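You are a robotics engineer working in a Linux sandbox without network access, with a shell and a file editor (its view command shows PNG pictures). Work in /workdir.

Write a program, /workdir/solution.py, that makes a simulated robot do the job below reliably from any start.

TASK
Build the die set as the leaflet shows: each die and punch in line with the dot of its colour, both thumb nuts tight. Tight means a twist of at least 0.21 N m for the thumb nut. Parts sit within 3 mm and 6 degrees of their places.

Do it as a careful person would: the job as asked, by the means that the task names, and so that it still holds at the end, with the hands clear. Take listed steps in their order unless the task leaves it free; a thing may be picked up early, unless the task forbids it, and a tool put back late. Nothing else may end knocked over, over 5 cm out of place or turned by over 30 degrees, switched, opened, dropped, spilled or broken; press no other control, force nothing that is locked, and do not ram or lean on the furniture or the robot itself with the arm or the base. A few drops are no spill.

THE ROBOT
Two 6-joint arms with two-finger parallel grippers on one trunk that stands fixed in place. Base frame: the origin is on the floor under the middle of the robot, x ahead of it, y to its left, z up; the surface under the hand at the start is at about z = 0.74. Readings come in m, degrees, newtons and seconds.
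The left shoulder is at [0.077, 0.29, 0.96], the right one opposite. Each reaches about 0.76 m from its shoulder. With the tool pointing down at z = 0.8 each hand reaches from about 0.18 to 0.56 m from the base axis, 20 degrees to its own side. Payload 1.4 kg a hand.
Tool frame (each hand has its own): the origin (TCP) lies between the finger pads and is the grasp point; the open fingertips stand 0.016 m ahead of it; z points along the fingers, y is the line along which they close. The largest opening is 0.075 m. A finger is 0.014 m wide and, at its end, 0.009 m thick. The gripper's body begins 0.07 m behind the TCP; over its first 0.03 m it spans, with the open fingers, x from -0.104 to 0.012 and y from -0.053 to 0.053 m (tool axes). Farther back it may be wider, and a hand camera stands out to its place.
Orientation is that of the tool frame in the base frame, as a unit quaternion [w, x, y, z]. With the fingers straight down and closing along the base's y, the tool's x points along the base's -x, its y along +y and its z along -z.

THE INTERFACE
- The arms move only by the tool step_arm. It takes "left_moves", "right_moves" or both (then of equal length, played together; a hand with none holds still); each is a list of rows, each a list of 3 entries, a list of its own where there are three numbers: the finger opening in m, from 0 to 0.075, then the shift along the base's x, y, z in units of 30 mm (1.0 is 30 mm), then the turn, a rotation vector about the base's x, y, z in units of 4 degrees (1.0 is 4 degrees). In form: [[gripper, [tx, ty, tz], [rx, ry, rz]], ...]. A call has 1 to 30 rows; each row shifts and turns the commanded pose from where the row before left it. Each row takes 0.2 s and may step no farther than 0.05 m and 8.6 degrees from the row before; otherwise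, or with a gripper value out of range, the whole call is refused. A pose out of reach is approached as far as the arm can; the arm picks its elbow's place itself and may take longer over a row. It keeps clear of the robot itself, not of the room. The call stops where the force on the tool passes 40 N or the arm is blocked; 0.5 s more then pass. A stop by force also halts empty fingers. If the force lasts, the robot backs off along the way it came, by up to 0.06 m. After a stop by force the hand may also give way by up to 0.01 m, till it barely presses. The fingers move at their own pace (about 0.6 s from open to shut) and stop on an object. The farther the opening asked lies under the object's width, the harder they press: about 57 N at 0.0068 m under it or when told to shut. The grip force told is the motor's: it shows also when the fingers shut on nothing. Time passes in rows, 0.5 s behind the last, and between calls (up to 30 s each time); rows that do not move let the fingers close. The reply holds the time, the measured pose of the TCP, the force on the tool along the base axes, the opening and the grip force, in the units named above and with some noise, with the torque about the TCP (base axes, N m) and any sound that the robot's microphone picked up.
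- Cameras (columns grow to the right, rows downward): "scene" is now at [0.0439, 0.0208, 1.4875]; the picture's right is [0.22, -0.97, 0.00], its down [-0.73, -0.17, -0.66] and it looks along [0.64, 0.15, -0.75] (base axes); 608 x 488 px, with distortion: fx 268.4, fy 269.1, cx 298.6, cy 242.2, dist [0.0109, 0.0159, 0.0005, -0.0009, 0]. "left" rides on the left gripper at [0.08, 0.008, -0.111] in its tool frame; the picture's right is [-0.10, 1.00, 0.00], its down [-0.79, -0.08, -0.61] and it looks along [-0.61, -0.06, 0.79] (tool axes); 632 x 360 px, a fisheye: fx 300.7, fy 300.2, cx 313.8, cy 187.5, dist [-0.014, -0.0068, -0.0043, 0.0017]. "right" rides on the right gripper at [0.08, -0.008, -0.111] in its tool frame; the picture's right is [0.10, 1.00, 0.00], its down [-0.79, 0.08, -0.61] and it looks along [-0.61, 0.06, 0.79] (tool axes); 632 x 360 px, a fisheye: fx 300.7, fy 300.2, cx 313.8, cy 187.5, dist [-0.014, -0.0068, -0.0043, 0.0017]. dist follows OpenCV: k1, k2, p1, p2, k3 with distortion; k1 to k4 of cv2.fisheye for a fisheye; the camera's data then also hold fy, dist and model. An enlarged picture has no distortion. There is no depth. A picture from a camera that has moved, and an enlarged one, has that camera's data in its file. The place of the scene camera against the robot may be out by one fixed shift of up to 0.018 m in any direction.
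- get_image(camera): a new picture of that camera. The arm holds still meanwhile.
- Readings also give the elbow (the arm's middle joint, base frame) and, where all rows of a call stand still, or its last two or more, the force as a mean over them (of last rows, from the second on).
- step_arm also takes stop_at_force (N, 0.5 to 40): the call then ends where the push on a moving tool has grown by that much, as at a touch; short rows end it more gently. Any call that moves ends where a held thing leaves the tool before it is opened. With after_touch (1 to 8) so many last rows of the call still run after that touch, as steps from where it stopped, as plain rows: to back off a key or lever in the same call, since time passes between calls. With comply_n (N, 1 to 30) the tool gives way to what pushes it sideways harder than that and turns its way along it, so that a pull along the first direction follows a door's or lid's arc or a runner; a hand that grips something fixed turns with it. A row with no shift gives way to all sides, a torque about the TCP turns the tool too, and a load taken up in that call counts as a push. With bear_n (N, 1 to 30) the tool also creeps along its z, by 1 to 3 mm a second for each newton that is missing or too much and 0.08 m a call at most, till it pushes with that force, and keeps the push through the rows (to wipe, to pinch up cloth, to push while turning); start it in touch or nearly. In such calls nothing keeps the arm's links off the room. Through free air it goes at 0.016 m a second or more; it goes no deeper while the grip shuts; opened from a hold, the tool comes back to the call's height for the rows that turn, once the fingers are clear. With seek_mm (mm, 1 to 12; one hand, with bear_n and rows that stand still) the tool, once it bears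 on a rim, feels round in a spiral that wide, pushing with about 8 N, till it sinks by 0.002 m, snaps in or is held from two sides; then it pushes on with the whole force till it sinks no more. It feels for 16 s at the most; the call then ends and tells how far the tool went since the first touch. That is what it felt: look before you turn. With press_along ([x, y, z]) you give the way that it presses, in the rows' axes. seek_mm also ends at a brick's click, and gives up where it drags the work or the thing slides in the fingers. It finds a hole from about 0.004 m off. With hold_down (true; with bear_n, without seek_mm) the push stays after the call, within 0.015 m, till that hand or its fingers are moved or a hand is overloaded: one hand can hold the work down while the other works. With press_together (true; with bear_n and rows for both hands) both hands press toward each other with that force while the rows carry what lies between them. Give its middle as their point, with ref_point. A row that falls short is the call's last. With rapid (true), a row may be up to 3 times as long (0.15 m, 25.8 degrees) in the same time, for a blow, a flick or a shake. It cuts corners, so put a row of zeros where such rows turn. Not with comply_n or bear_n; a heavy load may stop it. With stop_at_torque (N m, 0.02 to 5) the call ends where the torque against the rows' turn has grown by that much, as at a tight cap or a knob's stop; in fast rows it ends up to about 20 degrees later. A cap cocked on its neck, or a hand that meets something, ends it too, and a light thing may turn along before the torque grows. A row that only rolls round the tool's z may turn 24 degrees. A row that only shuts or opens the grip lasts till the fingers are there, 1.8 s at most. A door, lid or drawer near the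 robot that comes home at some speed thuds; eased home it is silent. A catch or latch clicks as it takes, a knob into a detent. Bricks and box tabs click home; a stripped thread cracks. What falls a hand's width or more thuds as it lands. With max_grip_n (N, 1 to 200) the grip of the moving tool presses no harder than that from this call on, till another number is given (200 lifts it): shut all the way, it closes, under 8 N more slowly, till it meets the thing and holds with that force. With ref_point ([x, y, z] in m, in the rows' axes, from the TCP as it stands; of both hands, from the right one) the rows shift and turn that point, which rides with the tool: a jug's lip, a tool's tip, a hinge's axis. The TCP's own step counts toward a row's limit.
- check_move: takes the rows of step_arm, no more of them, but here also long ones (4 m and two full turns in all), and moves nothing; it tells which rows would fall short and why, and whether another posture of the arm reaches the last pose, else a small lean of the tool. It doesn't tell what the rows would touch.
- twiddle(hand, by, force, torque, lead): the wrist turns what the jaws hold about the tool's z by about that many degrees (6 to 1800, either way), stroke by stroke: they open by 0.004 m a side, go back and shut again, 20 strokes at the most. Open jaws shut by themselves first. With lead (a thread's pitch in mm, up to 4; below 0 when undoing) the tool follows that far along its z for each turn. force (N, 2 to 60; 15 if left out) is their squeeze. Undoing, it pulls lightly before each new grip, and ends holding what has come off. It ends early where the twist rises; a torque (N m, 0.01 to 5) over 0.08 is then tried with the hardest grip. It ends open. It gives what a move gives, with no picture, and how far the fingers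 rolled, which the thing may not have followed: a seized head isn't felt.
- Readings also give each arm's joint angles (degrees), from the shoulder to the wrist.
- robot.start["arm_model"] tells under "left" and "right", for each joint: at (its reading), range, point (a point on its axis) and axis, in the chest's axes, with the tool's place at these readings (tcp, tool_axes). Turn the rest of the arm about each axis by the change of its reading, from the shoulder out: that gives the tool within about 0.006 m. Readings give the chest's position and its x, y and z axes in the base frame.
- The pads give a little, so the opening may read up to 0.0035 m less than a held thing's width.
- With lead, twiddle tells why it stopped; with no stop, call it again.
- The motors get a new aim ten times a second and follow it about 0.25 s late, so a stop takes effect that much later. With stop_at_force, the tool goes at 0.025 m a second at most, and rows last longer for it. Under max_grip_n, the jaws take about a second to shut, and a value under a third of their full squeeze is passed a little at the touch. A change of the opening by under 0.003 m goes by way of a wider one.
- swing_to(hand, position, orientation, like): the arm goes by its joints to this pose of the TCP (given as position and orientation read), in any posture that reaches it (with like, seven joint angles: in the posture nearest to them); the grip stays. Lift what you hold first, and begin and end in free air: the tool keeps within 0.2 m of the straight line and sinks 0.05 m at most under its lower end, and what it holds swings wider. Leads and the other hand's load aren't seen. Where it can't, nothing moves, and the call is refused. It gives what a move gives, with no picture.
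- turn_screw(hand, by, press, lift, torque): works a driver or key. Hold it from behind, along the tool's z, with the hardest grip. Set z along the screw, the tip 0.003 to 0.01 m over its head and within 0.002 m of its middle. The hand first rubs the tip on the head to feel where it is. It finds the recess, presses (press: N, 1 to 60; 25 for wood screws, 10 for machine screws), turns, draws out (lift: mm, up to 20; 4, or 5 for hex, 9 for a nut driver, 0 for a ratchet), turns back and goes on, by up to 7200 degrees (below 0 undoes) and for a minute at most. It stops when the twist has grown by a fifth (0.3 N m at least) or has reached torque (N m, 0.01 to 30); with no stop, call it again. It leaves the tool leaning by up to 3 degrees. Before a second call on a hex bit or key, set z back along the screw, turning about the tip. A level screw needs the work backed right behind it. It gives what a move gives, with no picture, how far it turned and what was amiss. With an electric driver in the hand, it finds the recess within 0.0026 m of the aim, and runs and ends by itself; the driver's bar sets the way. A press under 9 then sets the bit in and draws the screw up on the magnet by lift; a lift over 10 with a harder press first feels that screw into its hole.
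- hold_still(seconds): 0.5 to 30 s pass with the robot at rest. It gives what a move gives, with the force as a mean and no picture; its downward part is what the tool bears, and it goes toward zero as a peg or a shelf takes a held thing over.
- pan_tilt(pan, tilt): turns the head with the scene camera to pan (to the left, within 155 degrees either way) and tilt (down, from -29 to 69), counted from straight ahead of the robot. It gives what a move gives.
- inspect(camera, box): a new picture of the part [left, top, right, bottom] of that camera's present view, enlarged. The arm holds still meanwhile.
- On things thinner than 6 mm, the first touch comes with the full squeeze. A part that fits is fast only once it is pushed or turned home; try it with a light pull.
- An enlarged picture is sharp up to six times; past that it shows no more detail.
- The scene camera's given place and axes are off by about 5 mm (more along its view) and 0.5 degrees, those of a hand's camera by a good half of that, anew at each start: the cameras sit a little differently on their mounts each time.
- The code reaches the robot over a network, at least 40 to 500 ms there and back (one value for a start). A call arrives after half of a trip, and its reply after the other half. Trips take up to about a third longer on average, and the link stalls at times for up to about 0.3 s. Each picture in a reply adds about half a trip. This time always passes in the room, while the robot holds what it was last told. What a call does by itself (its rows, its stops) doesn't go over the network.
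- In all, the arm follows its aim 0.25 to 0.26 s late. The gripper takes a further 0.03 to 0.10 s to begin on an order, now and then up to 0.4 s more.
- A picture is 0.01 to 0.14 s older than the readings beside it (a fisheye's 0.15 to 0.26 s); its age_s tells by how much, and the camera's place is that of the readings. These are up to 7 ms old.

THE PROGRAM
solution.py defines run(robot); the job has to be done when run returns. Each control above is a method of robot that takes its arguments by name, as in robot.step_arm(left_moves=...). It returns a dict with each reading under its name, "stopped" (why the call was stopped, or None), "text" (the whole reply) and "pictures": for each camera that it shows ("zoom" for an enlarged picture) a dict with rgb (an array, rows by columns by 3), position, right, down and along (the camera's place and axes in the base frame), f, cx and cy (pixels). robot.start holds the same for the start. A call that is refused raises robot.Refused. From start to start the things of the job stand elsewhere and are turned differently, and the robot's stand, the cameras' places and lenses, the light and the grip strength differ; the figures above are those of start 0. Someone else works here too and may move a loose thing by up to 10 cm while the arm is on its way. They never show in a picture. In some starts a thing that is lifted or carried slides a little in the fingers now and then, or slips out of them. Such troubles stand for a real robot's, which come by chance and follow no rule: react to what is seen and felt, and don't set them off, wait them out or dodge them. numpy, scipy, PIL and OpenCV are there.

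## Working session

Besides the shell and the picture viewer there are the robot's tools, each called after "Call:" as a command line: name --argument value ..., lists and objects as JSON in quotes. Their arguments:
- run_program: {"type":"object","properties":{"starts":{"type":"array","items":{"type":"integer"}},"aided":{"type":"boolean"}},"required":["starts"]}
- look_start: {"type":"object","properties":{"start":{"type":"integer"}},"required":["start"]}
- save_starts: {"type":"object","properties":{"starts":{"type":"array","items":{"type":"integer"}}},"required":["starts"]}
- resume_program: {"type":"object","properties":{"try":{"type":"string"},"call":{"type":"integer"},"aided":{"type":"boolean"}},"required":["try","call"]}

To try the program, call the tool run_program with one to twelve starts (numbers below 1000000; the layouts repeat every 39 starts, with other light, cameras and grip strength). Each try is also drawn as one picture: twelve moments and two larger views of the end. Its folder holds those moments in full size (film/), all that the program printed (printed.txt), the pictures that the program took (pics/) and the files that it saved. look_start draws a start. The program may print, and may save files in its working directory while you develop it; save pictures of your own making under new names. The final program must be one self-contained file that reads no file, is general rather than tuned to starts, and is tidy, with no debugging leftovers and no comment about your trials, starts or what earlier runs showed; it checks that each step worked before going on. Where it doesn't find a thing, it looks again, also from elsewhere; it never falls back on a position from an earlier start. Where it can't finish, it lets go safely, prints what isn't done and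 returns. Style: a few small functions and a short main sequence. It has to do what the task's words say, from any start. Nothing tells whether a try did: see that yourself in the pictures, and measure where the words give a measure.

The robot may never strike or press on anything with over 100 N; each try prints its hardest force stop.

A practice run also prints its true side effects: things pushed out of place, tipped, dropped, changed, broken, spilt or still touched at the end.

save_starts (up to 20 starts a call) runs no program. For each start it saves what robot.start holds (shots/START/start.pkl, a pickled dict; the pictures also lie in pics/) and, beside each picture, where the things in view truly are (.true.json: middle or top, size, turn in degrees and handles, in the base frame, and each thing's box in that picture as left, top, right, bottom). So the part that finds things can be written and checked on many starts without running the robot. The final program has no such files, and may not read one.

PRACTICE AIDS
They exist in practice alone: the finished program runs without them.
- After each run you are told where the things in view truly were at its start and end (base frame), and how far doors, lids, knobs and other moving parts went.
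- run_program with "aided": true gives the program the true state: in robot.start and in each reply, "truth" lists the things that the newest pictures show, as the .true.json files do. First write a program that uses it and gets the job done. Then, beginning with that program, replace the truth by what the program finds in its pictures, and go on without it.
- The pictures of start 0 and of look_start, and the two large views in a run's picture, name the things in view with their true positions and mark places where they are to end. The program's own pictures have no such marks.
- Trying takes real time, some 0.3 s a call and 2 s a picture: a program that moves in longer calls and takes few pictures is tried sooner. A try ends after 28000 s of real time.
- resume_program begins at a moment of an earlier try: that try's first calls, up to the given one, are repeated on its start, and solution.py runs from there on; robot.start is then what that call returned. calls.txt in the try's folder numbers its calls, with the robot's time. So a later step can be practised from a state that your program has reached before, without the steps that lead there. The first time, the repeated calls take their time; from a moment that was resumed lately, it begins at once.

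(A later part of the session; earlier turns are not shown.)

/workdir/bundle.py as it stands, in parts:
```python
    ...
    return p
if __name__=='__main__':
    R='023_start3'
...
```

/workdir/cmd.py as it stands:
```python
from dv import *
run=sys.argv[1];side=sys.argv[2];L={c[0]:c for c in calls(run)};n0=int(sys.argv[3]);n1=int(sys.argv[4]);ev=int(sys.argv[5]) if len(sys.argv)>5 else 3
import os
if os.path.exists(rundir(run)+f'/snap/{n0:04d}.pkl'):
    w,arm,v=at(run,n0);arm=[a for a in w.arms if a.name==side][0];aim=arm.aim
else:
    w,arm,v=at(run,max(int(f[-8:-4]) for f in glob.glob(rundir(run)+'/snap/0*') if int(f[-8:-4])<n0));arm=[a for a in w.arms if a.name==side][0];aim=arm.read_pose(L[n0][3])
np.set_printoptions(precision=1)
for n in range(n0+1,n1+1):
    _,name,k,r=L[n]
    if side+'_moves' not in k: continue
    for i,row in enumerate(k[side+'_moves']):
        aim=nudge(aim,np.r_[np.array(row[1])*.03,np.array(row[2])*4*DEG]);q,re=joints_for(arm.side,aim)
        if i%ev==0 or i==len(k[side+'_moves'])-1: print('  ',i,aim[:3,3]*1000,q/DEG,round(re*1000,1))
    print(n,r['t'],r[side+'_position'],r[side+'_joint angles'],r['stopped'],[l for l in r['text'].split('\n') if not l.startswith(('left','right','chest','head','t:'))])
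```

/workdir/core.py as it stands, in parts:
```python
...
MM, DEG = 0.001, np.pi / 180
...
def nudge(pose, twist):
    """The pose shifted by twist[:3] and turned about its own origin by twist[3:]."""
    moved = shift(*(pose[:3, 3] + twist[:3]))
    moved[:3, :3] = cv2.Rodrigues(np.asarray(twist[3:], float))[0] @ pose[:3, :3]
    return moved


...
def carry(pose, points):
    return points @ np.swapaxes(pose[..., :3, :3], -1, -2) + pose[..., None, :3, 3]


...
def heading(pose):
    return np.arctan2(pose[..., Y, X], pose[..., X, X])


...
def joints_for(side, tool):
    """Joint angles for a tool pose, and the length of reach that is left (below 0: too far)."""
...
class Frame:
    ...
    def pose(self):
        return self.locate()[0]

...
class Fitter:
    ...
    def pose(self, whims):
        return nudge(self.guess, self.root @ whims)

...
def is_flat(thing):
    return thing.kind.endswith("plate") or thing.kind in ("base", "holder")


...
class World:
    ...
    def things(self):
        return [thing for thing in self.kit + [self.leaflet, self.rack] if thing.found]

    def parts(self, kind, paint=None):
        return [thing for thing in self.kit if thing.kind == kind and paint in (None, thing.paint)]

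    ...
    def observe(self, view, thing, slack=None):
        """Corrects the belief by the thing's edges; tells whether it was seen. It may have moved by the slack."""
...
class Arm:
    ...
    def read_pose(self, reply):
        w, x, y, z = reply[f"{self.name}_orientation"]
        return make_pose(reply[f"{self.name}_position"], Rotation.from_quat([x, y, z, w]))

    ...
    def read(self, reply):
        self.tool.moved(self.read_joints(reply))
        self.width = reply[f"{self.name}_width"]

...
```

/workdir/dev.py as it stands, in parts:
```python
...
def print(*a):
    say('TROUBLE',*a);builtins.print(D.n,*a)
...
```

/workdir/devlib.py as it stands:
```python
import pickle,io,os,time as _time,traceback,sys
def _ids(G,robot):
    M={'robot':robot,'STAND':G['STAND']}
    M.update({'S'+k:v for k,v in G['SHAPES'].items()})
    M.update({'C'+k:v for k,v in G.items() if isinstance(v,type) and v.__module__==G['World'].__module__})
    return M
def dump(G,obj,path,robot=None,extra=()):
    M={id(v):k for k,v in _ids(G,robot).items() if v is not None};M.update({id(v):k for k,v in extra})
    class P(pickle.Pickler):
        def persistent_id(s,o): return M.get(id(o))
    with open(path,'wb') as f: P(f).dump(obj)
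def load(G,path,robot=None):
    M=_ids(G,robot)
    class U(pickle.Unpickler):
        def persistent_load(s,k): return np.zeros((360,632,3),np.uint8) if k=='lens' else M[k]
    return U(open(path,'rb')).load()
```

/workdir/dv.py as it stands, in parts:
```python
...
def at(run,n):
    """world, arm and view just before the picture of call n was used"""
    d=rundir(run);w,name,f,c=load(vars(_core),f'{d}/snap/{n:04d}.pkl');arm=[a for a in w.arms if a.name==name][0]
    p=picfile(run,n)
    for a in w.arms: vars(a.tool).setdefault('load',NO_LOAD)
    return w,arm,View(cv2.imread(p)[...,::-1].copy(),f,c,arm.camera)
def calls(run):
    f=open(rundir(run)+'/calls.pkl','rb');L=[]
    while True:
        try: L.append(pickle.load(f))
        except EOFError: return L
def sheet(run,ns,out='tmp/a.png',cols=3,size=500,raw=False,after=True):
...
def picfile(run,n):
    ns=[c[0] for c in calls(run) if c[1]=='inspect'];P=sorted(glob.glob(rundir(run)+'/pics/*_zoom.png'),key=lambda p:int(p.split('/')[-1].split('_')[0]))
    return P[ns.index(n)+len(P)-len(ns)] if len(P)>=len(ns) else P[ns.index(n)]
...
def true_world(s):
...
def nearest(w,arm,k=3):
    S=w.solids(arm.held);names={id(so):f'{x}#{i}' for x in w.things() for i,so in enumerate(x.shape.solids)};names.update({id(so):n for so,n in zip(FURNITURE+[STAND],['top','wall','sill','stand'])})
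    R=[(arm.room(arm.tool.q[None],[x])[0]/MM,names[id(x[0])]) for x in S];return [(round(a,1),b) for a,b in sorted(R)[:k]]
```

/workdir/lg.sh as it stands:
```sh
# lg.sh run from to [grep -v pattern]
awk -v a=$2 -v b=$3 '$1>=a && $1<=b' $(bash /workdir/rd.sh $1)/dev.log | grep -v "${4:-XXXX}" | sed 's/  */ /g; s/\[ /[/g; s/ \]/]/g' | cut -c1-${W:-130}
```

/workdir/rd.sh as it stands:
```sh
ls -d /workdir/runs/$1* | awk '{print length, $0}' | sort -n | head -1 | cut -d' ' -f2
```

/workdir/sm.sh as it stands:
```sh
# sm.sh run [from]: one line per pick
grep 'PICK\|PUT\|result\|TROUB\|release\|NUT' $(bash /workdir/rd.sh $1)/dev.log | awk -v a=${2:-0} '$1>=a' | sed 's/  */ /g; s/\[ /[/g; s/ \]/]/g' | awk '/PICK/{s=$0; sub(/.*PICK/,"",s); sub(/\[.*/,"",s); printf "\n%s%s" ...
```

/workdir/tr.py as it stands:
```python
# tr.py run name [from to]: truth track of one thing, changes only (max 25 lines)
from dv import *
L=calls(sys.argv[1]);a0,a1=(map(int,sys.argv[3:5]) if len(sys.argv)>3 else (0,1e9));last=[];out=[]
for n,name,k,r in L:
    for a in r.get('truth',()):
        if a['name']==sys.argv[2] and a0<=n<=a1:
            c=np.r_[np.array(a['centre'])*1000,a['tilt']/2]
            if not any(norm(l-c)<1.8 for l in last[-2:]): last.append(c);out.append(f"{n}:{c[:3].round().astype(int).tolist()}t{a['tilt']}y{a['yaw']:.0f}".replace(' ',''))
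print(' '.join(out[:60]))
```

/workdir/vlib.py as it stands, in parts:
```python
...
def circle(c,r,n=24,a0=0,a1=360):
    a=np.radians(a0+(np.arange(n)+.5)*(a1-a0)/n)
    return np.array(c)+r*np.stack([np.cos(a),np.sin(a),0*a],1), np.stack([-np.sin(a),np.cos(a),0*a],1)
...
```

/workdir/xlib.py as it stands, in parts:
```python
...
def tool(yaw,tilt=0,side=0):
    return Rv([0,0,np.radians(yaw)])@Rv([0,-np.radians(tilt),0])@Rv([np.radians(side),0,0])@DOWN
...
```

View /workdir/runs/031_start11/film.png

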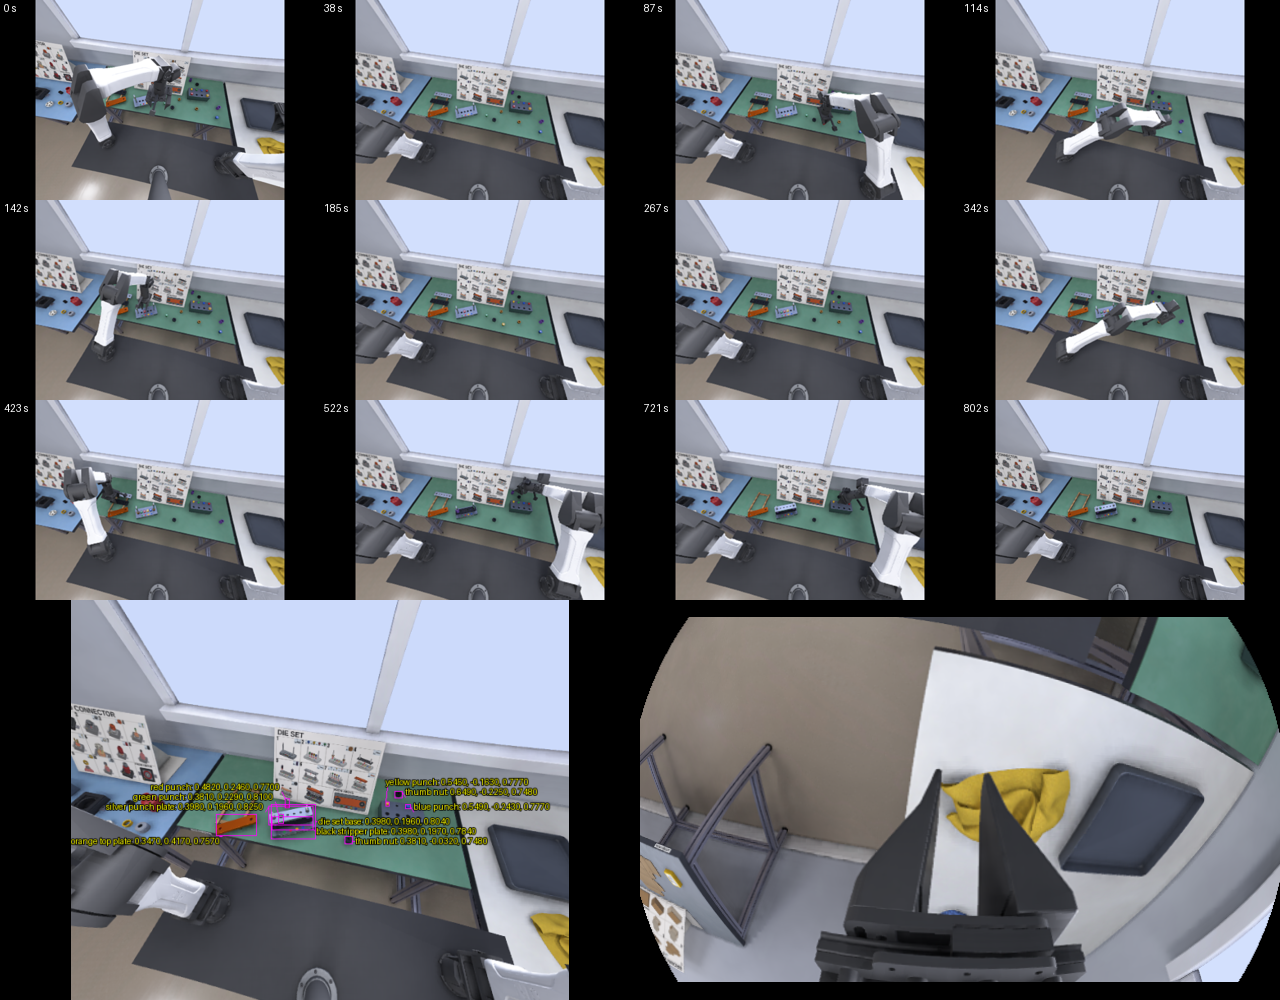

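```bash
cd /workdir && tail -4 dv.py; cat > tmp/a.py <<'E'
from dv import *
run='031_start11';L={c[0]:c for c in calls(run)}
w,arm,v=at(run,343);sp=min(w.parts('spring'),key=lambda t:t.pose[1,3]);print(sp.pose[:3,3],w.holder.pose[:3,3],heading(w.holder.pose)/DEG)
look_=[w.observe(v,t) for t in w.things() if t is sp or is_flat(t)];print(look_)
aim=arm.aim
for i,row in enumerate(L[344][2]['right_moves']):
    aim=nudge(aim,np.r_[np.array(row[1])*.03,np.array(row[2])*4*DEG]);q,re=joints_for(arm.side,aim)
    arm.tool.q=q;print(i,nearest(w,arm))
for n in (343,344,356,376,377):
    print(n,[(a['name'],a['centre']) for a in L[n][3].get('truth',[]) if 'holder' in a['name'] or 'spring' in a['name'] or 'block' in a['name']])
sheet(run,[343,355,376,378],raw=False,cols=4,size=400)
E
python tmp/a.py 2>&1 | sed 's/np.float64//g' | cut -c1-200
```

```text
    dump(vars(_core),w,f);return w
def nearest(w,arm,k=3):
    S=w.solids(arm.held);names={id(so):f'{x}#{i}' for x in w.things() for i,so in enumerate(x.shape.solids)};names.update({id(so):n for so,n in zip(FURNITURE+[STAND],['top','wall','sill','stand'])})
    R=[(arm.room(arm.tool.q[None],[x])[0]/MM,names[id(x[0])]) for x in S];return [(round(a,1),b) for a,b in sorted(R)[:k]]
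[ 0.689 -0.156  0.74 ] [ 0.533 -0.217  0.74 ] 94.03522400135454
[False, False, False, False, False, np.True_]
0 [((22.0), 'sill'), ((25.0), 'None rack#0'), ((25.0), 'None rack#1')]
1 [((25.0), 'None rack#0'), ((25.0), 'None rack#1'), ((25.0), 'bench leaflet#0')]
2 [((25.0), 'None rack#0'), ((25.0), 'None rack#1'), ((25.0), 'bench leaflet#0')]
3 [((13.9), 'sill'), ((14.9), 'blue punch#0'), ((24.9), 'blue punch#1')]
4 [((5.5), 'blue punch#0'), ((7.0), 'sill'), ((15.5), 'silver holder#0')]
5 [((-1.1), 'blue punch#0'), ((1.4), 'sill'), ((8.3), 'silver holder#0')]
6 [((1.3), 'silver holder#0'), ((1.5), 'sill'), ((3.2), 'blue punch#0')]
7 [((-5.8), 'silver holder#0'), ((4.5), 'sill'), ((9.1), 'blue punch#0')]
8 [((-0.0), 'silver holder#0'), ((7.5), 'sill'), ((15.0), 'blue punch#0')]
9 [((3.6), 'silver holder#0'), ((3.9), 'sill'), ((17.6), 'purple spring#0')]
10 [((3.6), 'sill'), ((6.8), 'silver holder#0'), ((9.2), 'purple spring#0')]
11 [((3.6), 'sill'), ((6.8), 'silver holder#0'), ((9.2), 'purple spring#0')]
343 [('purple spring', [0.37, 0.253, 0.804]), ('purple spring', [0.683, -0.165, 0.756])]
344 [('purple spring', [0.37, 0.253, 0.804]), ('purple spring', [0.683, -0.165, 0.756])]
356 [('purple spring', [0.37, 0.253, 0.804]), ('purple spring', [0.683, -0.165, 0.756])]
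376 [('purple spring', [0.37, 0.253, 0.804]), ('purple spring', [0.683, -0.165, 0.756])]
377 [('purple spring', [0.37, 0.253, 0.804]), ('purple spring', [0.683, -0.165, 0.756])]
```

View /workdir/tmp/a.png

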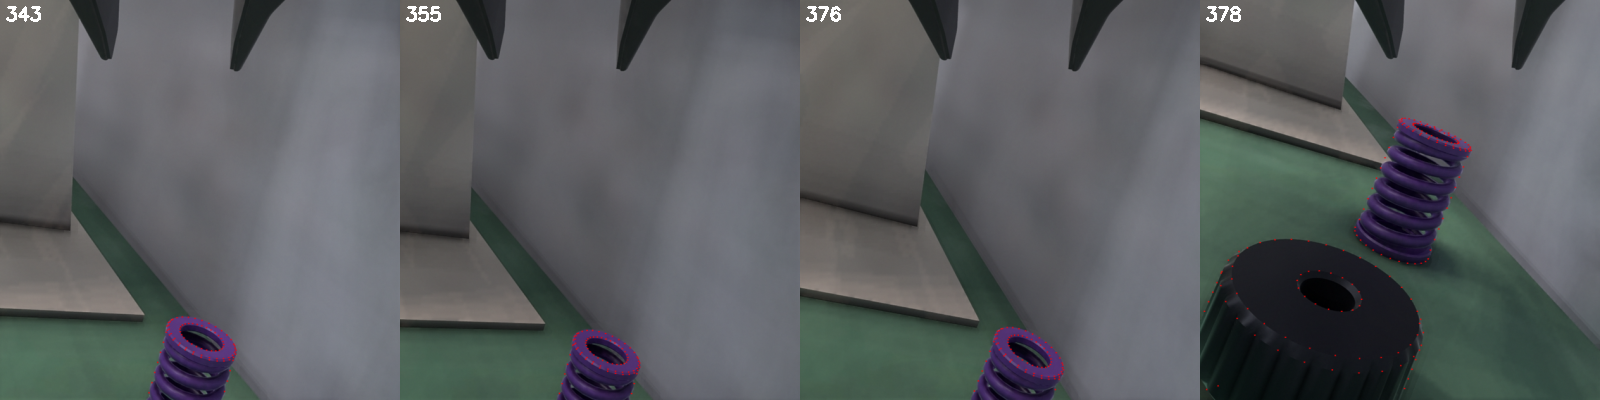

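```bash
cd /workdir && W=130 bash lg.sh 031_start11 455 461 "slide" | tail -14; W=130 bash lg.sh 031_start11 484 505 "slide" | tail -32; python tr.py 031_start11 "silver punch plate" 430 520; python - <<'E'
from dv import *
sheet('031_start11',[461,491,501,503],cols=4,size=400)
E
```

```text
 455 700.9 see silver base 0.79 d [-0. 0.3 -0.1 -0. -0.1 -0.] sd[0.2 0.1 0.4] f413
 455 700.9 MISS black stripper plate 0.37 d [0. 0. 0. 0. 0. 0.] sd[0.2 0.1 0.4] f413
 455 700.9 over [0.7 0.2 5.8] entry 48 L0.2
 457 702.5 see silver punch plate 0.78 d [0. -0. 0. -0. -0. 0.] sd[0.1 0.1 0.3] f397
 457 702.5 see silver base 0.87 d [0.2 0.1 0.2 0. 0. -0.] sd[0.2 0.1 0.4] f397
 457 702.5 MISS black stripper plate 0.00 d [0. 0. 0. 0. 0. 0.] sd[0.2 0.1 0.4] f397
 457 702.5 over [0.6 0.2 0.4] entry 48 L0.3
 459 705.3 grip 49.7 -> 50.0 0.0
 461 706.9 see silver base 0.91 d [0.6 -0.1 -0.5 0. 0. -0.1] sd[0.2 0.1 0.3] f521
 461 706.9 see silver punch plate 0.68/0.80 d [-0.8 -0. 1.5 0.1 -0.8 0.] sd[0.2 0.1 0.3] f521
 461 706.9 result silver punch plate [0.8 -0.1 -1.6] L0.9
 461 706.9 CHECKPOINT 461
 461 706.9 plan cost 14.6 0.7s
 461 706.9 PICK green punch right tilt 42 roll 0 [-6.1 3.2 69.3]
 488 749.7 see orange top plate 0.74 d [0. 0. 0. 0. -0. -0.] sd[0.4 0.3 0.3] f306
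 488 749.7 over [-0. 0.2 15.8] entry 51 L0.3
 489 751.4 grip 22.0 -> 22.3 0.1
 491 753.0 see silver punch plate 0.69 d [0.1 1.2 0.1 -0.1 0. -0.1] sd[0.2 0.2 0.4] f390
 491 753.0 see green punch 0.60/0.64 d [-0.2 0.3 0.1 -0. 0.4 0.] sd[0.4 0.3 0.5] f390
 491 753.0 result green punch [-0.3 -0.1 0.1] L0.4
 491 753.0 CHECKPOINT 491
 491 753.0 plan cost 12.5 0.8s
 491 753.0 PICK red punch right tilt 42 roll 0 [-5.4 4.3 69.3]
 492 759.0 travel right [-6.7 38.7 79.8 41. 53.7 -52.6] miss [-0.1 -0.1 0.2 -0.1 -0.1 -0.5]
 493 759.0 see red punch 0.67 d [-0.7 1.6 0.7 -0.1 -0. -0.1] sd[0.4 0.4 0.8] f813
 493 759.0 see silver holder 0.98 d [0. -0.1 -0.1 -0. -0. -0.] sd[0.3 0.3 0.6] f813
 495 760.9 see red punch 0.78 d [0.5 0.1 0.6 -0.1 -0. 0.1] sd[0.4 0.3 0.6] f818
 495 760.9 see silver holder 0.92 d [-0.5 0.2 0.6 -0.1 -0.1 -0.] sd[0.3 0.2 0.4] f818
 497 762.3 see red punch 0.75 d [-1.4 -0.5 -0.7 0.1 -0.1 -0.2] sd[0.3 0.3 0.4] f848
 497 762.3 see silver holder 0.91 d [0.1 0. -0.2 0. 0. 0.1] sd[0.3 0.2 0.3] f848
 499 764.9 grip 0.0 -> 13.6 57.2
 501 766.7 see red punch 0.66/0.65 d [-1.4 0.1 1.5 0. -1.6 0.1] sd[0.3 0.2 0.4] f1172
 501 766.7 hold [-0.9 0.1 1. 0.1 -1.4 0.2]
 501 766.7 PUT red punch silver punch plate [-12.5 0. -41.]
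 501 766.7 release 9.0
 502 773.6 travel right [54.1 53.9 47. 40.9 80.7 -9.4] miss [-0. 0.7 -2. 0.1 0. 0.1]
 503 773.6 see red punch 0.62/0.77 d [2.3 -0.2 -2. 0.4 3. 0.3] sd[0.3 0.2 0.5] f538
 503 773.6 MISS silver base 0.26 d [0. 0. 0. 0. 0. 0.] sd[2.1 1.7 0.9] f538
 503 773.6 MISS silver punch plate 0.14 d [0. 0. 0. 0. 0. 0.] sd[1.8 1.6 1.] f538
 503 773.6 MISS black stripper plate 0.12 d [0. 0. 0. 0. 0. 0.] sd[1.9 1.6 0.9] f538
 503 773.6 MISS orange top plate 0.17 d [0. 0. 0. 0. 0. 0.] sd[2.5 2.1 1.2] f538
 503 773.6 over [-5.5 7.9 64.2] entry 51 L4.1
 503 773.6 TROUBLE the silver punch plate is not where it was
 504 775.4 grip 57.0 -> 57.1 0.1
 505 776.2 grip 0.0 -> 13.6 56.9
 505 776.2 TROUBLE the red punch cannot be reached
430:[517,448,757]t0y-91 443:[519,449,788]t1y-90 445:[401,196,893]t1y117 447:[400,196,878]t1y116 448:[398,197,877]t1y116 450:[400,196,867]t1y116 452:[399,196,850]t1y116 454:[398,196,832]t1y116 456:[398,196,827]t1y116 458:[398,196,825]t1y116
```

View /workdir/tmp/a.png

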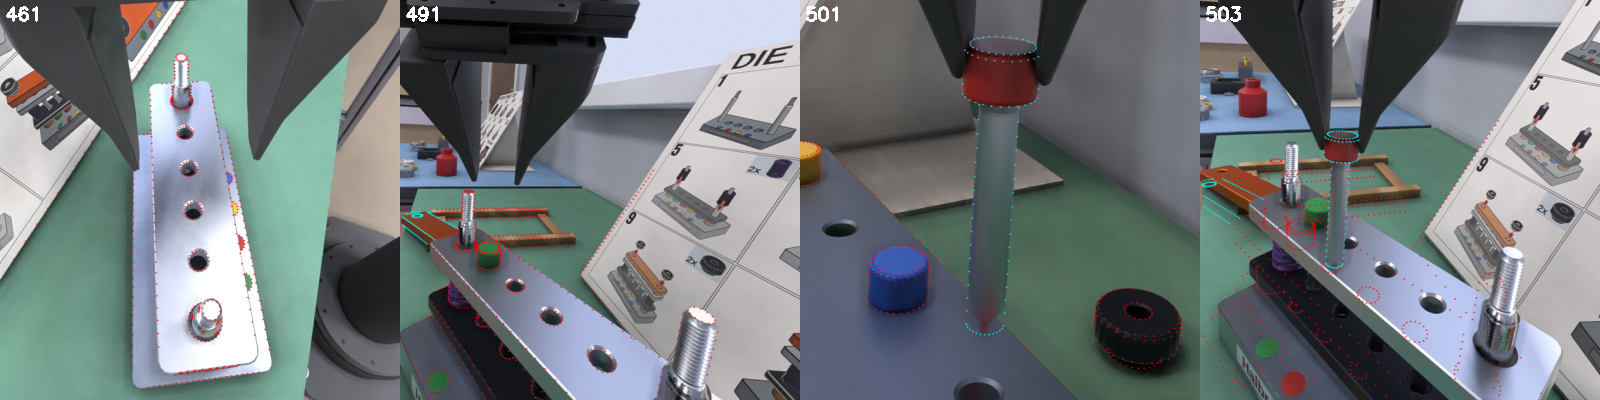

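```bash
cd /workdir && python - <<'E'
from dv import *
L={c[0]:c for c in calls('031_start11')}
for n in (501,502,503,504,505): print(n,L[n][1],L[n][3].get('t'),L[n][3].get('right_joint angles'),L[n][3].get('right_position'),list(L[n][3])[:4])
print(L[503][3]['text'][:400])
import json
p=picfile('031_start11',503);print(open(p.replace('.png','.json')).read()[:600].replace('\n',''))
w,arm,v=at('031_start11',503);print(arm.read_pose(L[502][3])@inv(arm.read_pose(L[502][3]))[:1,:1].sum() if 0 else '')
E
python cmd.py 031_start11 right 501 502 3
```

```text
501 inspect None None None ['stopped', 'text', '3.90 times; it has an f, cx and cy of its own', 'truth']
502 step_arm 773.6 [54.1, 53.1, 0.0, 49.0, 40.8, 80.7, -9.5] [0.3915, 0.1921, 0.9083] ['stopped', 'text', 't', 'left_position']
503 inspect None None None ['stopped', 'text', '1.79 times; it has an f, cx and cy of its own', 'truth']
504 step_arm 775.4 [54.1, 53.1, 0.0, 48.7, 40.8, 80.7, -9.5] [0.3922, 0.1932, 0.9106] ['stopped', 'text', 't', 'left_position']
505 step_arm 776.2 [54.1, 53.1, 0.0, 48.6, 40.8, 80.7, -9.5] [0.3923, 0.1933, 0.9108] ['stopped', 'text', 't', 'left_position']
1.79 times; it has an f, cx and cy of its own
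{"position": [0.3481, 0.0658, 0.9452], "right": [-0.9491, 0.3135, -0.03], "down": [0.0509, 0.2466, 0.9678], "along": [0.3108, 0.917, -0.25], "f": 537.5, "cx": 397.7, "cy": 456.1, "age_s": 0.246}

   0 [ 551.5 -285.3  918.6] [ -6.5  36.4  74.5  47.4  53.6 -52.7] 70.8
   3 [ 557.4 -206.4  920.4] [  3.8  41.6  64.3  52.8  58.5 -45.1] 49.5
   6 [ 548.1 -113.9  930.7] [ 15.4  45.6  54.5  56.8  63.7 -36.9] 32.3
   9 [519.6 -25.4 940.6] [ 26.5  49.5  45.2  60.6  68.6 -28.9] 19.2
   12 [474.   55.7 950. ] [ 37.3  53.3  35.9  64.4  73.5 -21.2] 9.6
   15 [413.2 126.3 958.7] [ 47.9  56.9  27.   68.   78.2 -13.7] 3.5
   18 [380.5 177.2 930.6] [54.2 63.1 21.9 65.4 80.8 -9.3] 1.3
   21 [395.3 197.2 962.7] [54.1 56.4 31.2 53.3 80.7 -9.4] 6.0
   24 [395.5 197.4 920.9] [54.1 52.9 47.6 40.4 80.7 -9.4] 22.3
   25 [395.5 197.4 920.9] [54.1 52.9 47.6 40.4 80.7 -9.4] 22.3
502 773.6 [0.3915, 0.1921, 0.9083] [54.1, 53.1, 0.0, 49.0, 40.8, 80.7, -9.5] None ['stops so far: 2, the hardest at 40 N']
```

```bash
cd /workdir && bash sm.sh 031_start8 | cut -c1-110; W=130 bash lg.sh 031_start8 630 650 "slide\|silver\|orange\|stripper" | tail -22; W=130 bash lg.sh 031_start8 128 139 "slide\|silver\|orange\|stripper" | tail -12;  W=130 bash lg.sh 031_start8 445 452 "slide\|silver\|orange\|stripper" | tail -12
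```

```text
27 red die left tilt -20 roll 0 -> set rel 0.0 [-0.1 -0.2 -0.] L0.1 
54 yellow die right tilt 0 roll 0 -> bench rel 0.0 [-0.1 -0.9 -0.5] L0.4 
74 yellow die left tilt 0 roll 0 -> set rel 0.0 [0.1 0.2 -0.1] L0.2 
97 green die left tilt 0 roll 0 -> set rel 1.0 [0.1 0.3 -0.] L0.2 
120 blue die right tilt 29 roll 12 !138 
146 blue die right tilt 35 roll 12 -> bench rel 0.0 [1. 0.1 -0.6] L0.3 
175 blue die left tilt 0 roll 0 -> set rel 1.0 [0.1 0.2 -0.1] L0.3 
201 bronze spacer left tilt 0 roll 0 -> set rel 30.0 [-0.3 0.1 0.] L0.1 
228 bronze spacer right tilt 0 roll 0 -> bench rel 0.0 [-0. 0.3 -0.6] L0.6 
248 bronze spacer left tilt 0 roll 0 -> set rel 30.0 [0.1 0.1 0.] L0.1 
281 black stripper plate left tilt 10 roll 0 -> set rel 0.0 [-0. 0.2 0.1] L0.2 
311 purple spring left tilt 0 roll 0 -> set rel 0.0 [0.2 -0.5 0.2] L0.2 
346 purple spring left tilt 0 roll 0 -> set rel 0.0 [-0.2 0.1 0.1] L0.3 
375 silver punch plate left tilt 20 roll 0 -> set rel 0.0 [-0.4 0.4 -0.6] L0.3 
411 green punch right tilt 28 roll 0 -> set rel 18.0 [0.3 0.2 0.3] L0.6 
439 red punch right tilt 28 roll 0 -> set !450 -> holder rel 0.0 [0.4 0.1 0.2] L0.5 
474 red punch right tilt 28 roll 0 -> set rel 9.0 [0.3 0.2 0.1] L0.5 
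508 yellow punch left tilt 28 roll 0 -> set rel 9.0 [0.5 -0.1 0.2] L0.5 
543 blue punch right tilt 42 roll 0 -> set rel 9.0 [0.1 0. 0.1] L0.3 
577 orange top plate left tilt 0 roll 0 -> set rel 0.0 [-0.6 -0.4 0.5] L0.2 
612 black nut right tilt 20 roll 0 -> set rel 0.0 [-0.1 0.1 -0.2] L0.4 
638 black nut right tilt 54 roll 0 -> bench !647 !650 !652 !654 !656 !658 !660 !662 !664 !664 !666 
 633 995.3 over [-0.7 -0.3 2.3] entry 8 L0.1
 635 997.5 see black nut 0.62/0.71 d [0. 0. 0. -0. -0. 0.1] sd[0.2 0.1 0.4] f544
 635 997.5 over [-0.2 0.1 -0.4] entry 8 L0.0
 636 1000.2 grip 37.0 -> 37.3 0.0
 638 1001.5 see black nut 0.66/0.69 d [0.2 0.1 0.2 0. 0.4 -0.] sd[0.3 0.1 0.5] f622
 638 1001.5 result black nut [-0.1 0.1 -0.2] L0.4
 638 1001.5 CHECKPOINT 638
 638 1001.5 plan cost 9.2 2.8s
 638 1001.5 PICK black nut right tilt 54 roll 0 [-7.1 -6.8 21.6]
 639 1012.5 travel right [1.8 42.2 107.4 -14.8 57.1 -27.4] miss [-0.2 0.1 -0.5 0.4 -0.6 -0.3]
 639 1012.5 leeway 0.6 room 6.9
 640 1012.5 see black nut 0.76 d [-0.5 0.2 0.1 -0. -0.1 -0.] sd[0.2 0.1 0.5] f813
 642 1014.3 see black nut 0.72 d [-0.4 -0.2 0. 0. -0.1 -0.] sd[0.2 0.1 0.4] f860
 644 1016.1 see black nut 0.53 d [0.2 -0. 0.2 0. 0. 0.] sd[0.3 0.1 0.4] f893
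 645 1017.8 grip 0.0 -> 28.7 54.4
 647 1019.3 see black nut 0.66/0.67 d [0.3 -0. -0.2 -0.1 1.5 0.2] sd[0.3 0.1 0.5] f1376
 647 1019.3 hold [0.1 -0. -0.5 -0. 1.7 0.3]
 647 1019.3 PUT black nut None [348.6 114.2 740.]
 647 1019.3 TROUBLE the black nut cannot be put down as it is held
 648 1021.2 grip 56.6 -> 56.6 0.1
 649 1022.1 grip 0.0 -> 28.7 54.4
 650 1023.6 TROUBLE the black nut cannot be reached
 134 241.7 see blue die 0.87 d [0.8 0.3 0.3 0. 0.1 -0.] sd[0.3 0.2 0.6] f816
 138 247.6 grip 0.0 -> 0.1 38.9
 138 247.6 TROUBLE the grip on the blue die failed
 139 248.7 grip 33.2 -> 33.1 0.1
 445 708.7 see red punch 0.80 d [-0.2 -0.2 0.1 -0. -0. -0.] sd[0.4 0.3 0.5] f855
 448 712.6 grip 0.0 -> 12.8 54.1
 450 714.8 see red punch 0.67/0.65 d [-2. -0.4 1. 0.7 -1.9 0.2] sd[0.3 0.1 0.5] f1313
 450 714.8 hold [-1.7 -0.4 1. 0.8 -1.9 0.3]
 450 714.8 TROUBLE the red punch cannot be put down as it is held
 451 716.5 grip 56.9 -> 56.9 0.1
 452 717.6 grip 0.0 -> 12.8 54.3
 452 717.6 plan cost 15.2 1.2s
 452 717.6 release 0.0
```

```bash
cd /workdir && bash sm.sh 031_start16 | cut -c1-110; W=130 bash lg.sh 031_start16 257 290 "slide\|silver\|orange\|see .* punch\|die" | tail -32; python tr.py 031_start16 "bronze spacer" 250 290;  W=130 bash lg.sh 031_start0 48 63 "slide\|silver\|orange\|see .* punch\|stripper" | tail -22;python tr.py 031_start0 "red die" 40 63
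```

```text
27 red die left tilt 0 roll 0 -> set rel 0.0 [-0.3 -0.2 -0.1] L0.2 
59 yellow die left tilt 20 roll 0 -> set rel 1.0 [-0.2 -0.3 -0.] L0.1 
83 green die left tilt 0 roll 0 -> set rel 1.0 [-0.2 -0.1 -0.1] L0.3 
109 blue die right tilt -10 roll 0 -> bench rel 0.0 [-1.1 -0.1 -1.] L1.8 
135 blue die left tilt 0 roll 0 -> set rel 1.0 [0.2 -0.1 -0.1] L0.3 
161 bronze spacer right tilt 0 roll 0 -> bench rel 0.0 [0.9 1.7 -0.4] L0.6 
187 bronze spacer left tilt 0 roll 0 -> set rel 30.0 [-0. -0.5 0.] L0.2 
224 bronze spacer left tilt 0 roll 0 -> set rel 30.0 [-0.1 -0.3 0.] L0.2 
258 black stripper plate left tilt 20 roll -7 !270 
278 black stripper plate left tilt 20 roll -7 -> set rel 0.0 [0.8 -0.5 0.1] L0.2 
314 purple spring left tilt 42 roll 0 -> set rel 0.0 [0.1 -0.4 -0.1] L0.3 
357 purple spring right tilt 48 roll 0 -> set rel 0.0 [0. -0.1 0.1] L0.1 !394 !402 !410 !417 !423 !431 !438 !4
 258 411.4 see bronze spacer 0.74 d [-0. -0.3 -0. -0.2 -0. 0.] sd[0.4 0.1 1.] f714
 258 411.4 result bronze spacer [-0.1 -0.3 0.] L0.2
 258 411.4 CHECKPOINT 258
 258 411.4 plan cost 9.3 0.3s
 258 411.4 PICK black stripper plate left tilt 20 roll -7 [-3.4 1.7 18.]
 260 420.4 travel left [-26.8 73.5 28.9 63.6 107.6 60.9] miss [-0.3 -2.5 4.6 -2.6 -0.1 -0.1]
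 261 420.4 see black stripper plate 0.63 d [-0.5 -1.6 -0.7 0.1 -0.4 -0.2] sd[0.3 0.1 0.9] f661
 263 422.1 see black stripper plate 0.68 d [-0.1 -0.1 -0.2 0. -0.1 -0.] sd[0.3 0.1 0.9] f612
 265 424.0 see black stripper plate 0.54 d [-0.2 -0.2 0.1 -0. 0. 0.] sd[0.3 0.1 0.9] f594
 269 429.9 grip 0.0 -> 42.1 52.5
 270 432.6 !! step_arm stopped in row 5 (left hand): the held thing left the tool; the commanded pose is now the measured one ['st
 270 432.6 TROUBLE the left arm stopped in row 5 (left hand): the held thing left the tool; the commanded pose is now the measured
 271 433.4 grip 0.0 -> 0.0 40.7
 272 434.6 grip 7.0 -> 5.9 0.0
 273 435.8 grip 36.1 -> 36.0 0.0
 274 440.4 travel left [-85. -10. 110. 80. 90. 0.] miss [-0.2 -0.4 0. 0.2 -0.2 -0.3]
 278 440.4 search black stripper plate True [558.8 569. 747.2] L0 None
 278 440.4 see purple spring 0.96 d [0. -0.1 0. 0. 0. -0.] f1000
 278 440.4 see black nut 0.78 d [-0. -0. 0. 0. 0. -0.] f1000
 278 440.4 see purple spring 0.98 d [-0.1 -0.2 0. 0. 0. -0.] f1000
 278 440.4 see black nut 0.78 d [-0. -0.1 0. 0. 0. -0.] f1000
 278 440.4 plan cost 9.7 0.2s
 278 440.4 PICK black stripper plate left tilt 20 roll -7 [-3.4 1.7 18.]
 279 447.4 travel left [-26.3 71.7 33.6 60.9 108.5 61.9] miss [-0.1 1.3 -2.6 1.8 -0.1 -0.3]
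 280 447.4 see black stripper plate 0.59 d [1.3 2.1 -6.3 0.1 0.3 0.1] sd[0.3 0.1 0.9] f675
 283 450.2 see black stripper plate 0.70 d [-0.8 -0.1 0.4 0.1 -0.1 -0.1] sd[0.3 0.1 0.9] f617
 285 452.2 see black stripper plate 0.63 d [0.6 1.3 1.3 -0.2 0.1 -0.] sd[0.3 0.1 0.9] f552
 289 457.7 grip 0.0 -> 42.5 52.9
250:[460,225,835]t0y-40 250:[462,351,772]t0y145 252:[460,225,818]t0y-40 254:[460,225,802]t0y-40 254:[462,351,772]t0y145 256:[460,225,772]t0y-45
 51 97.8 plan cost 3.9 1.5s
 51 97.8 PICK red die left tilt -10 roll 0 [-0.8 0.5 32.]
 52 105.7 travel right [-85. -10. 110. 80. 90. 0.] miss [-0.1 -0.1 0.3 -0.3 -0.2 0.1]
 54 114.8 travel left [55.8 57.4 62.6 58.9 99.6 -104.6] miss [0.1 0.4 -0.5 0.2 0.2 -0.3]
 55 114.8 MISS red die -0.00 d [0. 0. 0. 0. 0. 0.] sd[2.7 2.6 2.8] f885
 55 114.8 TROUBLE the red die is not where it was
 56 116.1 grip 38.5 -> 38.5 0.1
 57 117.2 grip 33.4 -> 33.0 0.0
 59 126.1 travel left [-85. -10. 110. 80. 90. 0.] miss [-0.2 -0.3 0.1 -0.2 -0. -0.1]
 63 126.1 see green die 0.81 d [-0. 0. 0. 0. 0. -0.] f1000
 63 126.1 MISS red die -0.00/-0.00 d [0. 0. 0. 0. 0. 0.] f1000
 63 126.1 search red die True [373.5 -137.8 740.] L0 None
 63 126.1 see yellow die 0.96 d [0.1 -0. 0. -0.1 -0.1 -0.] f1000
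 63 126.1 see blue die 0.95 d [0. -0. 0. 0. 0. -0.] f1000
 63 126.1 see bronze spacer 0.88 d [0. 0. 0. 0. 0. 0.] f1000
 63 126.1 see purple spring 0.96 d [0. -0. 0. 0. 0. -0.] f1000
 63 126.1 see black nut 0.78 d [-0. -0. 0. 0. 0. 0.] f1000
 63 126.1 see bronze spacer 0.92 d [0.1 0.1 0. 0. 0. 0.] f1000
 63 126.1 see purple spring 0.86 d [0. 0. 0. 0. 0. -0.] f1000
 63 126.1 see black nut 0.72 d [0.1 0. 0. 0. 0. 0.] f1000
 63 126.1 plan cost 5.1 1.4s
 63 126.1 PICK red die left tilt -10 roll 0 [-0.9 -0.2 32.]
40:[502,-96,827]t0y-103 41:[398,-77,772]t0y-133 43:[397,-78,757]t0y-133 47:[399,-76,752]t0y-133 54:[373,-138,752]t0y-133
```

```bash
cd /workdir && python tr.py 031_start8 "blue die" 118 160; W=120 bash lg.sh 031_start8 130 138 "silver\|orange\|stripper"; cat fk.sh; sed -n 1,200p fake.py | cut -c1-220
```

```text
118:[528,-94,752]t0y-15
 130 237.7 slide 3.4 miss [2.4 1.4 2.3 0.3 -0.5 -0.1] F [-2.2, -0.7, -0.1]
 131 238.9 slide 3.6 miss [2.2 1.2 2. 0.2 -0.5 0.] F [-1.5, -1.4, -1.5]
 132 240.0 slide 3.3 miss [2.3 1.2 1.9 0.2 -0.5 0.] F [-0.6, -0.3, -2.5]
 133 241.7 slide 24.2 miss [-10. -4.4 -20.9 -1.2 3. -0.] F [-7.8, -3.0, 5.7]
 134 241.7 see blue die 0.87 d [0.8 0.3 0.3 0. 0.1 -0.] sd[0.3 0.2 0.6] f816
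 135 243.6 slide 24.3 miss [-11.5 -4.3 -19.4 -1.3 3.4 -0.] F [-10.2, -4.4, 5.1]
 136 245.0 slide 23.0 miss [-10.9 -4.6 -17.1 -1.3 3.1 0.2] F [-15.2, -5.9, 4.9]
 137 246.3 slide 20.8 miss [-10.6 -4.4 -16.8 -1.3 3. -0.1] F [-8.7, -2.8, 6.1]
 138 247.6 grip 0.0 -> 0.1 38.9
 138 247.6 TROUBLE the grip on the blue die failed
cd /workdir; python build.py; for s in ${@:-$(ls -d runs/008_start* | sed 's/.*start//' | sort -n)}; do echo $s; done | xargs -P2 -I{} sh -c 'python fake.py {} 2>&1 | tail -12 | uniq | cut -c1-150; grep -h leeway tmp/fake{}/dev.log | awk "{printf \"%s:%s/%s \",\$1,\$4,\$6} END{print \"\"}"'
"""kinematic stand-in: python fake.py start [upto] ; log in tmp/fake<start>/dev.log"""
import sys,os
os.environ["OMP_NUM_THREADS"]=os.environ["OPENBLAS_NUM_THREADS"]="1"
import dv
s=int(sys.argv[1]);w0=dv.true_world(s);st=dv.pickle.load(open(f'/workdir/runs/008_start{s}/log.pkl','rb'))[0][2]
os.makedirs(f'/workdir/tmp/fake{s}',exist_ok=True);os.chdir(f'/workdir/tmp/fake{s}')
import core
G=vars(core);exec(open('/workdir/dev.py').read(),G)
from core import *
class Fake:
    class Refused(Exception): pass
    def __init__(s): s.start=st;s.t=0;s.width={h:.075 for h in SIDES};s.pose={}
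    def reply(s):
        r=dict(t=s.t,stopped=None,text='')
        for h,side in SIDES.items():
            q=np.clip(joints_for(side,s.pose[h])[0],*JOINT_RANGE.T);P=links(side,q)[-1];x,y,z,w=Rotation.from_matrix(P[:3,:3]).as_quat()
            r.update({h+'_position':P[:3,3],h+'_orientation':[w,x,y,z],h+'_joint angles':np.insert(q/DEG,2,0),h+'_width':s.width[h],h+'_force':[0,0,0],h+'_gripper_force':0,h+'_wrist_torque':[0,0,0]})
        return r
    def step_arm(s,**k):
        for h in SIDES:
            for g,t,r in k.get(h+'_moves',()):
                assert norm(t)*.03<=.05 and norm(r)*4<=8.6 and 0<=g<=.075
                s.pose[h]=nudge(s.pose[h],np.r_[np.array(t)*.03,np.array(r)*4*DEG]);s.t+=.2
                if g<.03 and all(t.fitted for t in w0.kit[2:]): s.width[h]=.0285
                elif g>0: s.width[h]=g
                else:
                    a=[a for a in w0.arms if a.name==h][0];p=a.tool.pose[:3,3]
                    s.width[h]=grip_width(a.held or min(w0.kit[2:],key=lambda t:norm(t.pose[:3,3]+[0,0,t.shape.height]-p)-.06*is_flat(t)*is_over(t,p)))-.001
        s.t+=.8;r=s.reply()
        if 'stop_at_torque' in k:
            r['stopped']='twist'
            for t in w0.parts('nut'):
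                if not t.tight: t.put(w0.base,shift(np.sign(t.local[0,3])*.063,0,.112),sigmas(.3,.3));break
        return r
F=Fake();rob=D.rob=Rec(F);D.world=w0
for a in w0.arms: a.robot=rob;F.pose[a.name]=a.aim.copy()
def view(arm,*a,**k): F.t+=.5;D.n+=1
Arm.view=view;World.observe=lambda *a,**k:True;Arm.lag=lambda s,q:np.full(6,1e-9);Arm.droop=lambda s,q:np.zeros(6)
def bv(robot,world):
    for arm in world.arms: arm.park()
G['bench_view']=bv;G['snap']=lambda *a:None
for a in w0.arms: a.park()
if os.environ.get('HOOK'): exec(open('/workdir/'+os.environ['HOOK']).read())
dots=dict(zip(COLOURS,STATIONS));t0=dv.time.time()
try:
    for arm in w0.arms[::-1]: get_bearings(arm)
    for t in w0.kit: t.tight=False
    assemble(rob,w0,dots);stand_clear(w0)
    if 'fake_more' in G: fake_more(rob,w0)
except Trouble as e: builtins.print('FAIL',e)
builtins.print(s,f'calls {D.n} sim {F.t:.0f}s cpu {dv.time.time()-t0:.0f}s picks',open('dev.log').read().count('PICK'))
```

```bash
cd /workdir && cat > top.py <<'E'
from dv import *
def top(w,size=1.0,name=''):
    im=np.full((330,760,3),255,np.uint8)
    def px(p): return np.c_[420-p[:,1]*500,400-p[:,0]*500].astype(np.int32)
    B=w.bench.pose;h=w.bench_half
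    cv2.polylines(im,[px(carry(B,np.array([[-h[0],-h[1],0],[-h[0],h[1],0],[h[0],h[1],0],[h[0],-h[1],0]])))],True,(0,150,0))
    cv2.polylines(im,[px(carry(B,np.array([[.16,-h[1],0],[.16,h[1],0]])))],False,(150,150,150))
    for s in(1,-1):
        for r in (.51,.67): cv2.circle(im,tuple(px(np.array([[.06,.3*s]]))[0]),int(r*500),(220,200,200))
    col=dict(red=(0,0,255),green=(0,200,0),blue=(255,0,0),yellow=(0,200,200),orange=(0,140,255),purple=(200,0,200),bronze=(50,100,150),black=(0,0,0))
    for t in w.things():
        for so in t.shape.solids: cv2.polylines(im,[cv2.convexHull(px(carry(t.pose,so.corners)))],True,col.get(t.paint,(128,128,128)),1,cv2.LINE_AA)
    cv2.putText(im,name,(5,20),0,.6,(0,0,0));return im
if __name__=='__main__':
    ims=[]
    for a in sys.argv[1:]:
        w=at(a.split(':')[0],int(a.split(':')[1]))[0] if ':' in a else true_world(int(a));ims.append(top(w,name=a))
    if len(ims)%2 and len(ims)>1: ims.append(ims[0]*0)
    cv2.imwrite('tmp/a.png',np.vstack([np.hstack(ims[i:i+2]) for i in range(0,len(ims),2)]))
E
python top.py 031_start16:394 031_start4:356 031_start11:341 031_start8:647; ls shots | tr '\n' ' '; ls shots/1 shots/1/pics; python -c "
import json;print(str(json.load(open('/workdir/shots/1/pics/000_scene.true.json')))[:900])"
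```

```text
0 1 10 11 12 13 14 15 16 17 18 19 2 3 4 5 6 7 8 9 shots/1:
pics
start.pkl

shots/1/pics:
000_left.json
000_left.png
000_left.true.json
000_right.json
000_right.png
000_right.true.json
000_scene.json
000_scene.png
000_scene.true.json
{'time_s': 0.0, 'things': [{'name': 'die set base', 'centre': [0.311, 0.404, 0.804], 'size': [0.17, 0.08, 0.128], 'yaw': 89.0, 'tilt': 0, 'foot_top_z': [0.74, 0.868], 'box': [168, 237, 233, 284]}, {'name': 'green die', 'centre': [0.477, -0.002, 0.752], 'size': [0.019, 0.019, 0.024], 'yaw': 93.0, 'tilt': 0, 'foot_top_z': [0.74, 0.764], 'box': [340, 245, 346, 253]}, {'name': 'green punch', 'centre': [0.395, -0.048, 0.777], 'size': [0.015, 0.015, 0.061], 'yaw': -81.0, 'tilt': 0, 'foot_top_z': [0.747, 0.808], 'box': [353, 265, 359, 272]}, {'name': 'red die', 'centre': [0.345, -0.016, 0.798], 'size': [0.019, 0.019, 0.024], 'yaw': -81.0, 'tilt': 0, 'foot_top_z': [0.786, 0.81], 'box': [338, 277, 345, 285]}, {'name': 'red punch', 'centre': [0.408, -0.127, 0.777], 'size': [0.015, 0.015, 0.061], 'yaw': -81.0, 'tilt': 0, 'foot_top_z': [0.747, 0.808], 'box': [382, 268, 388, 275]}, {'name': 'yellow d
```

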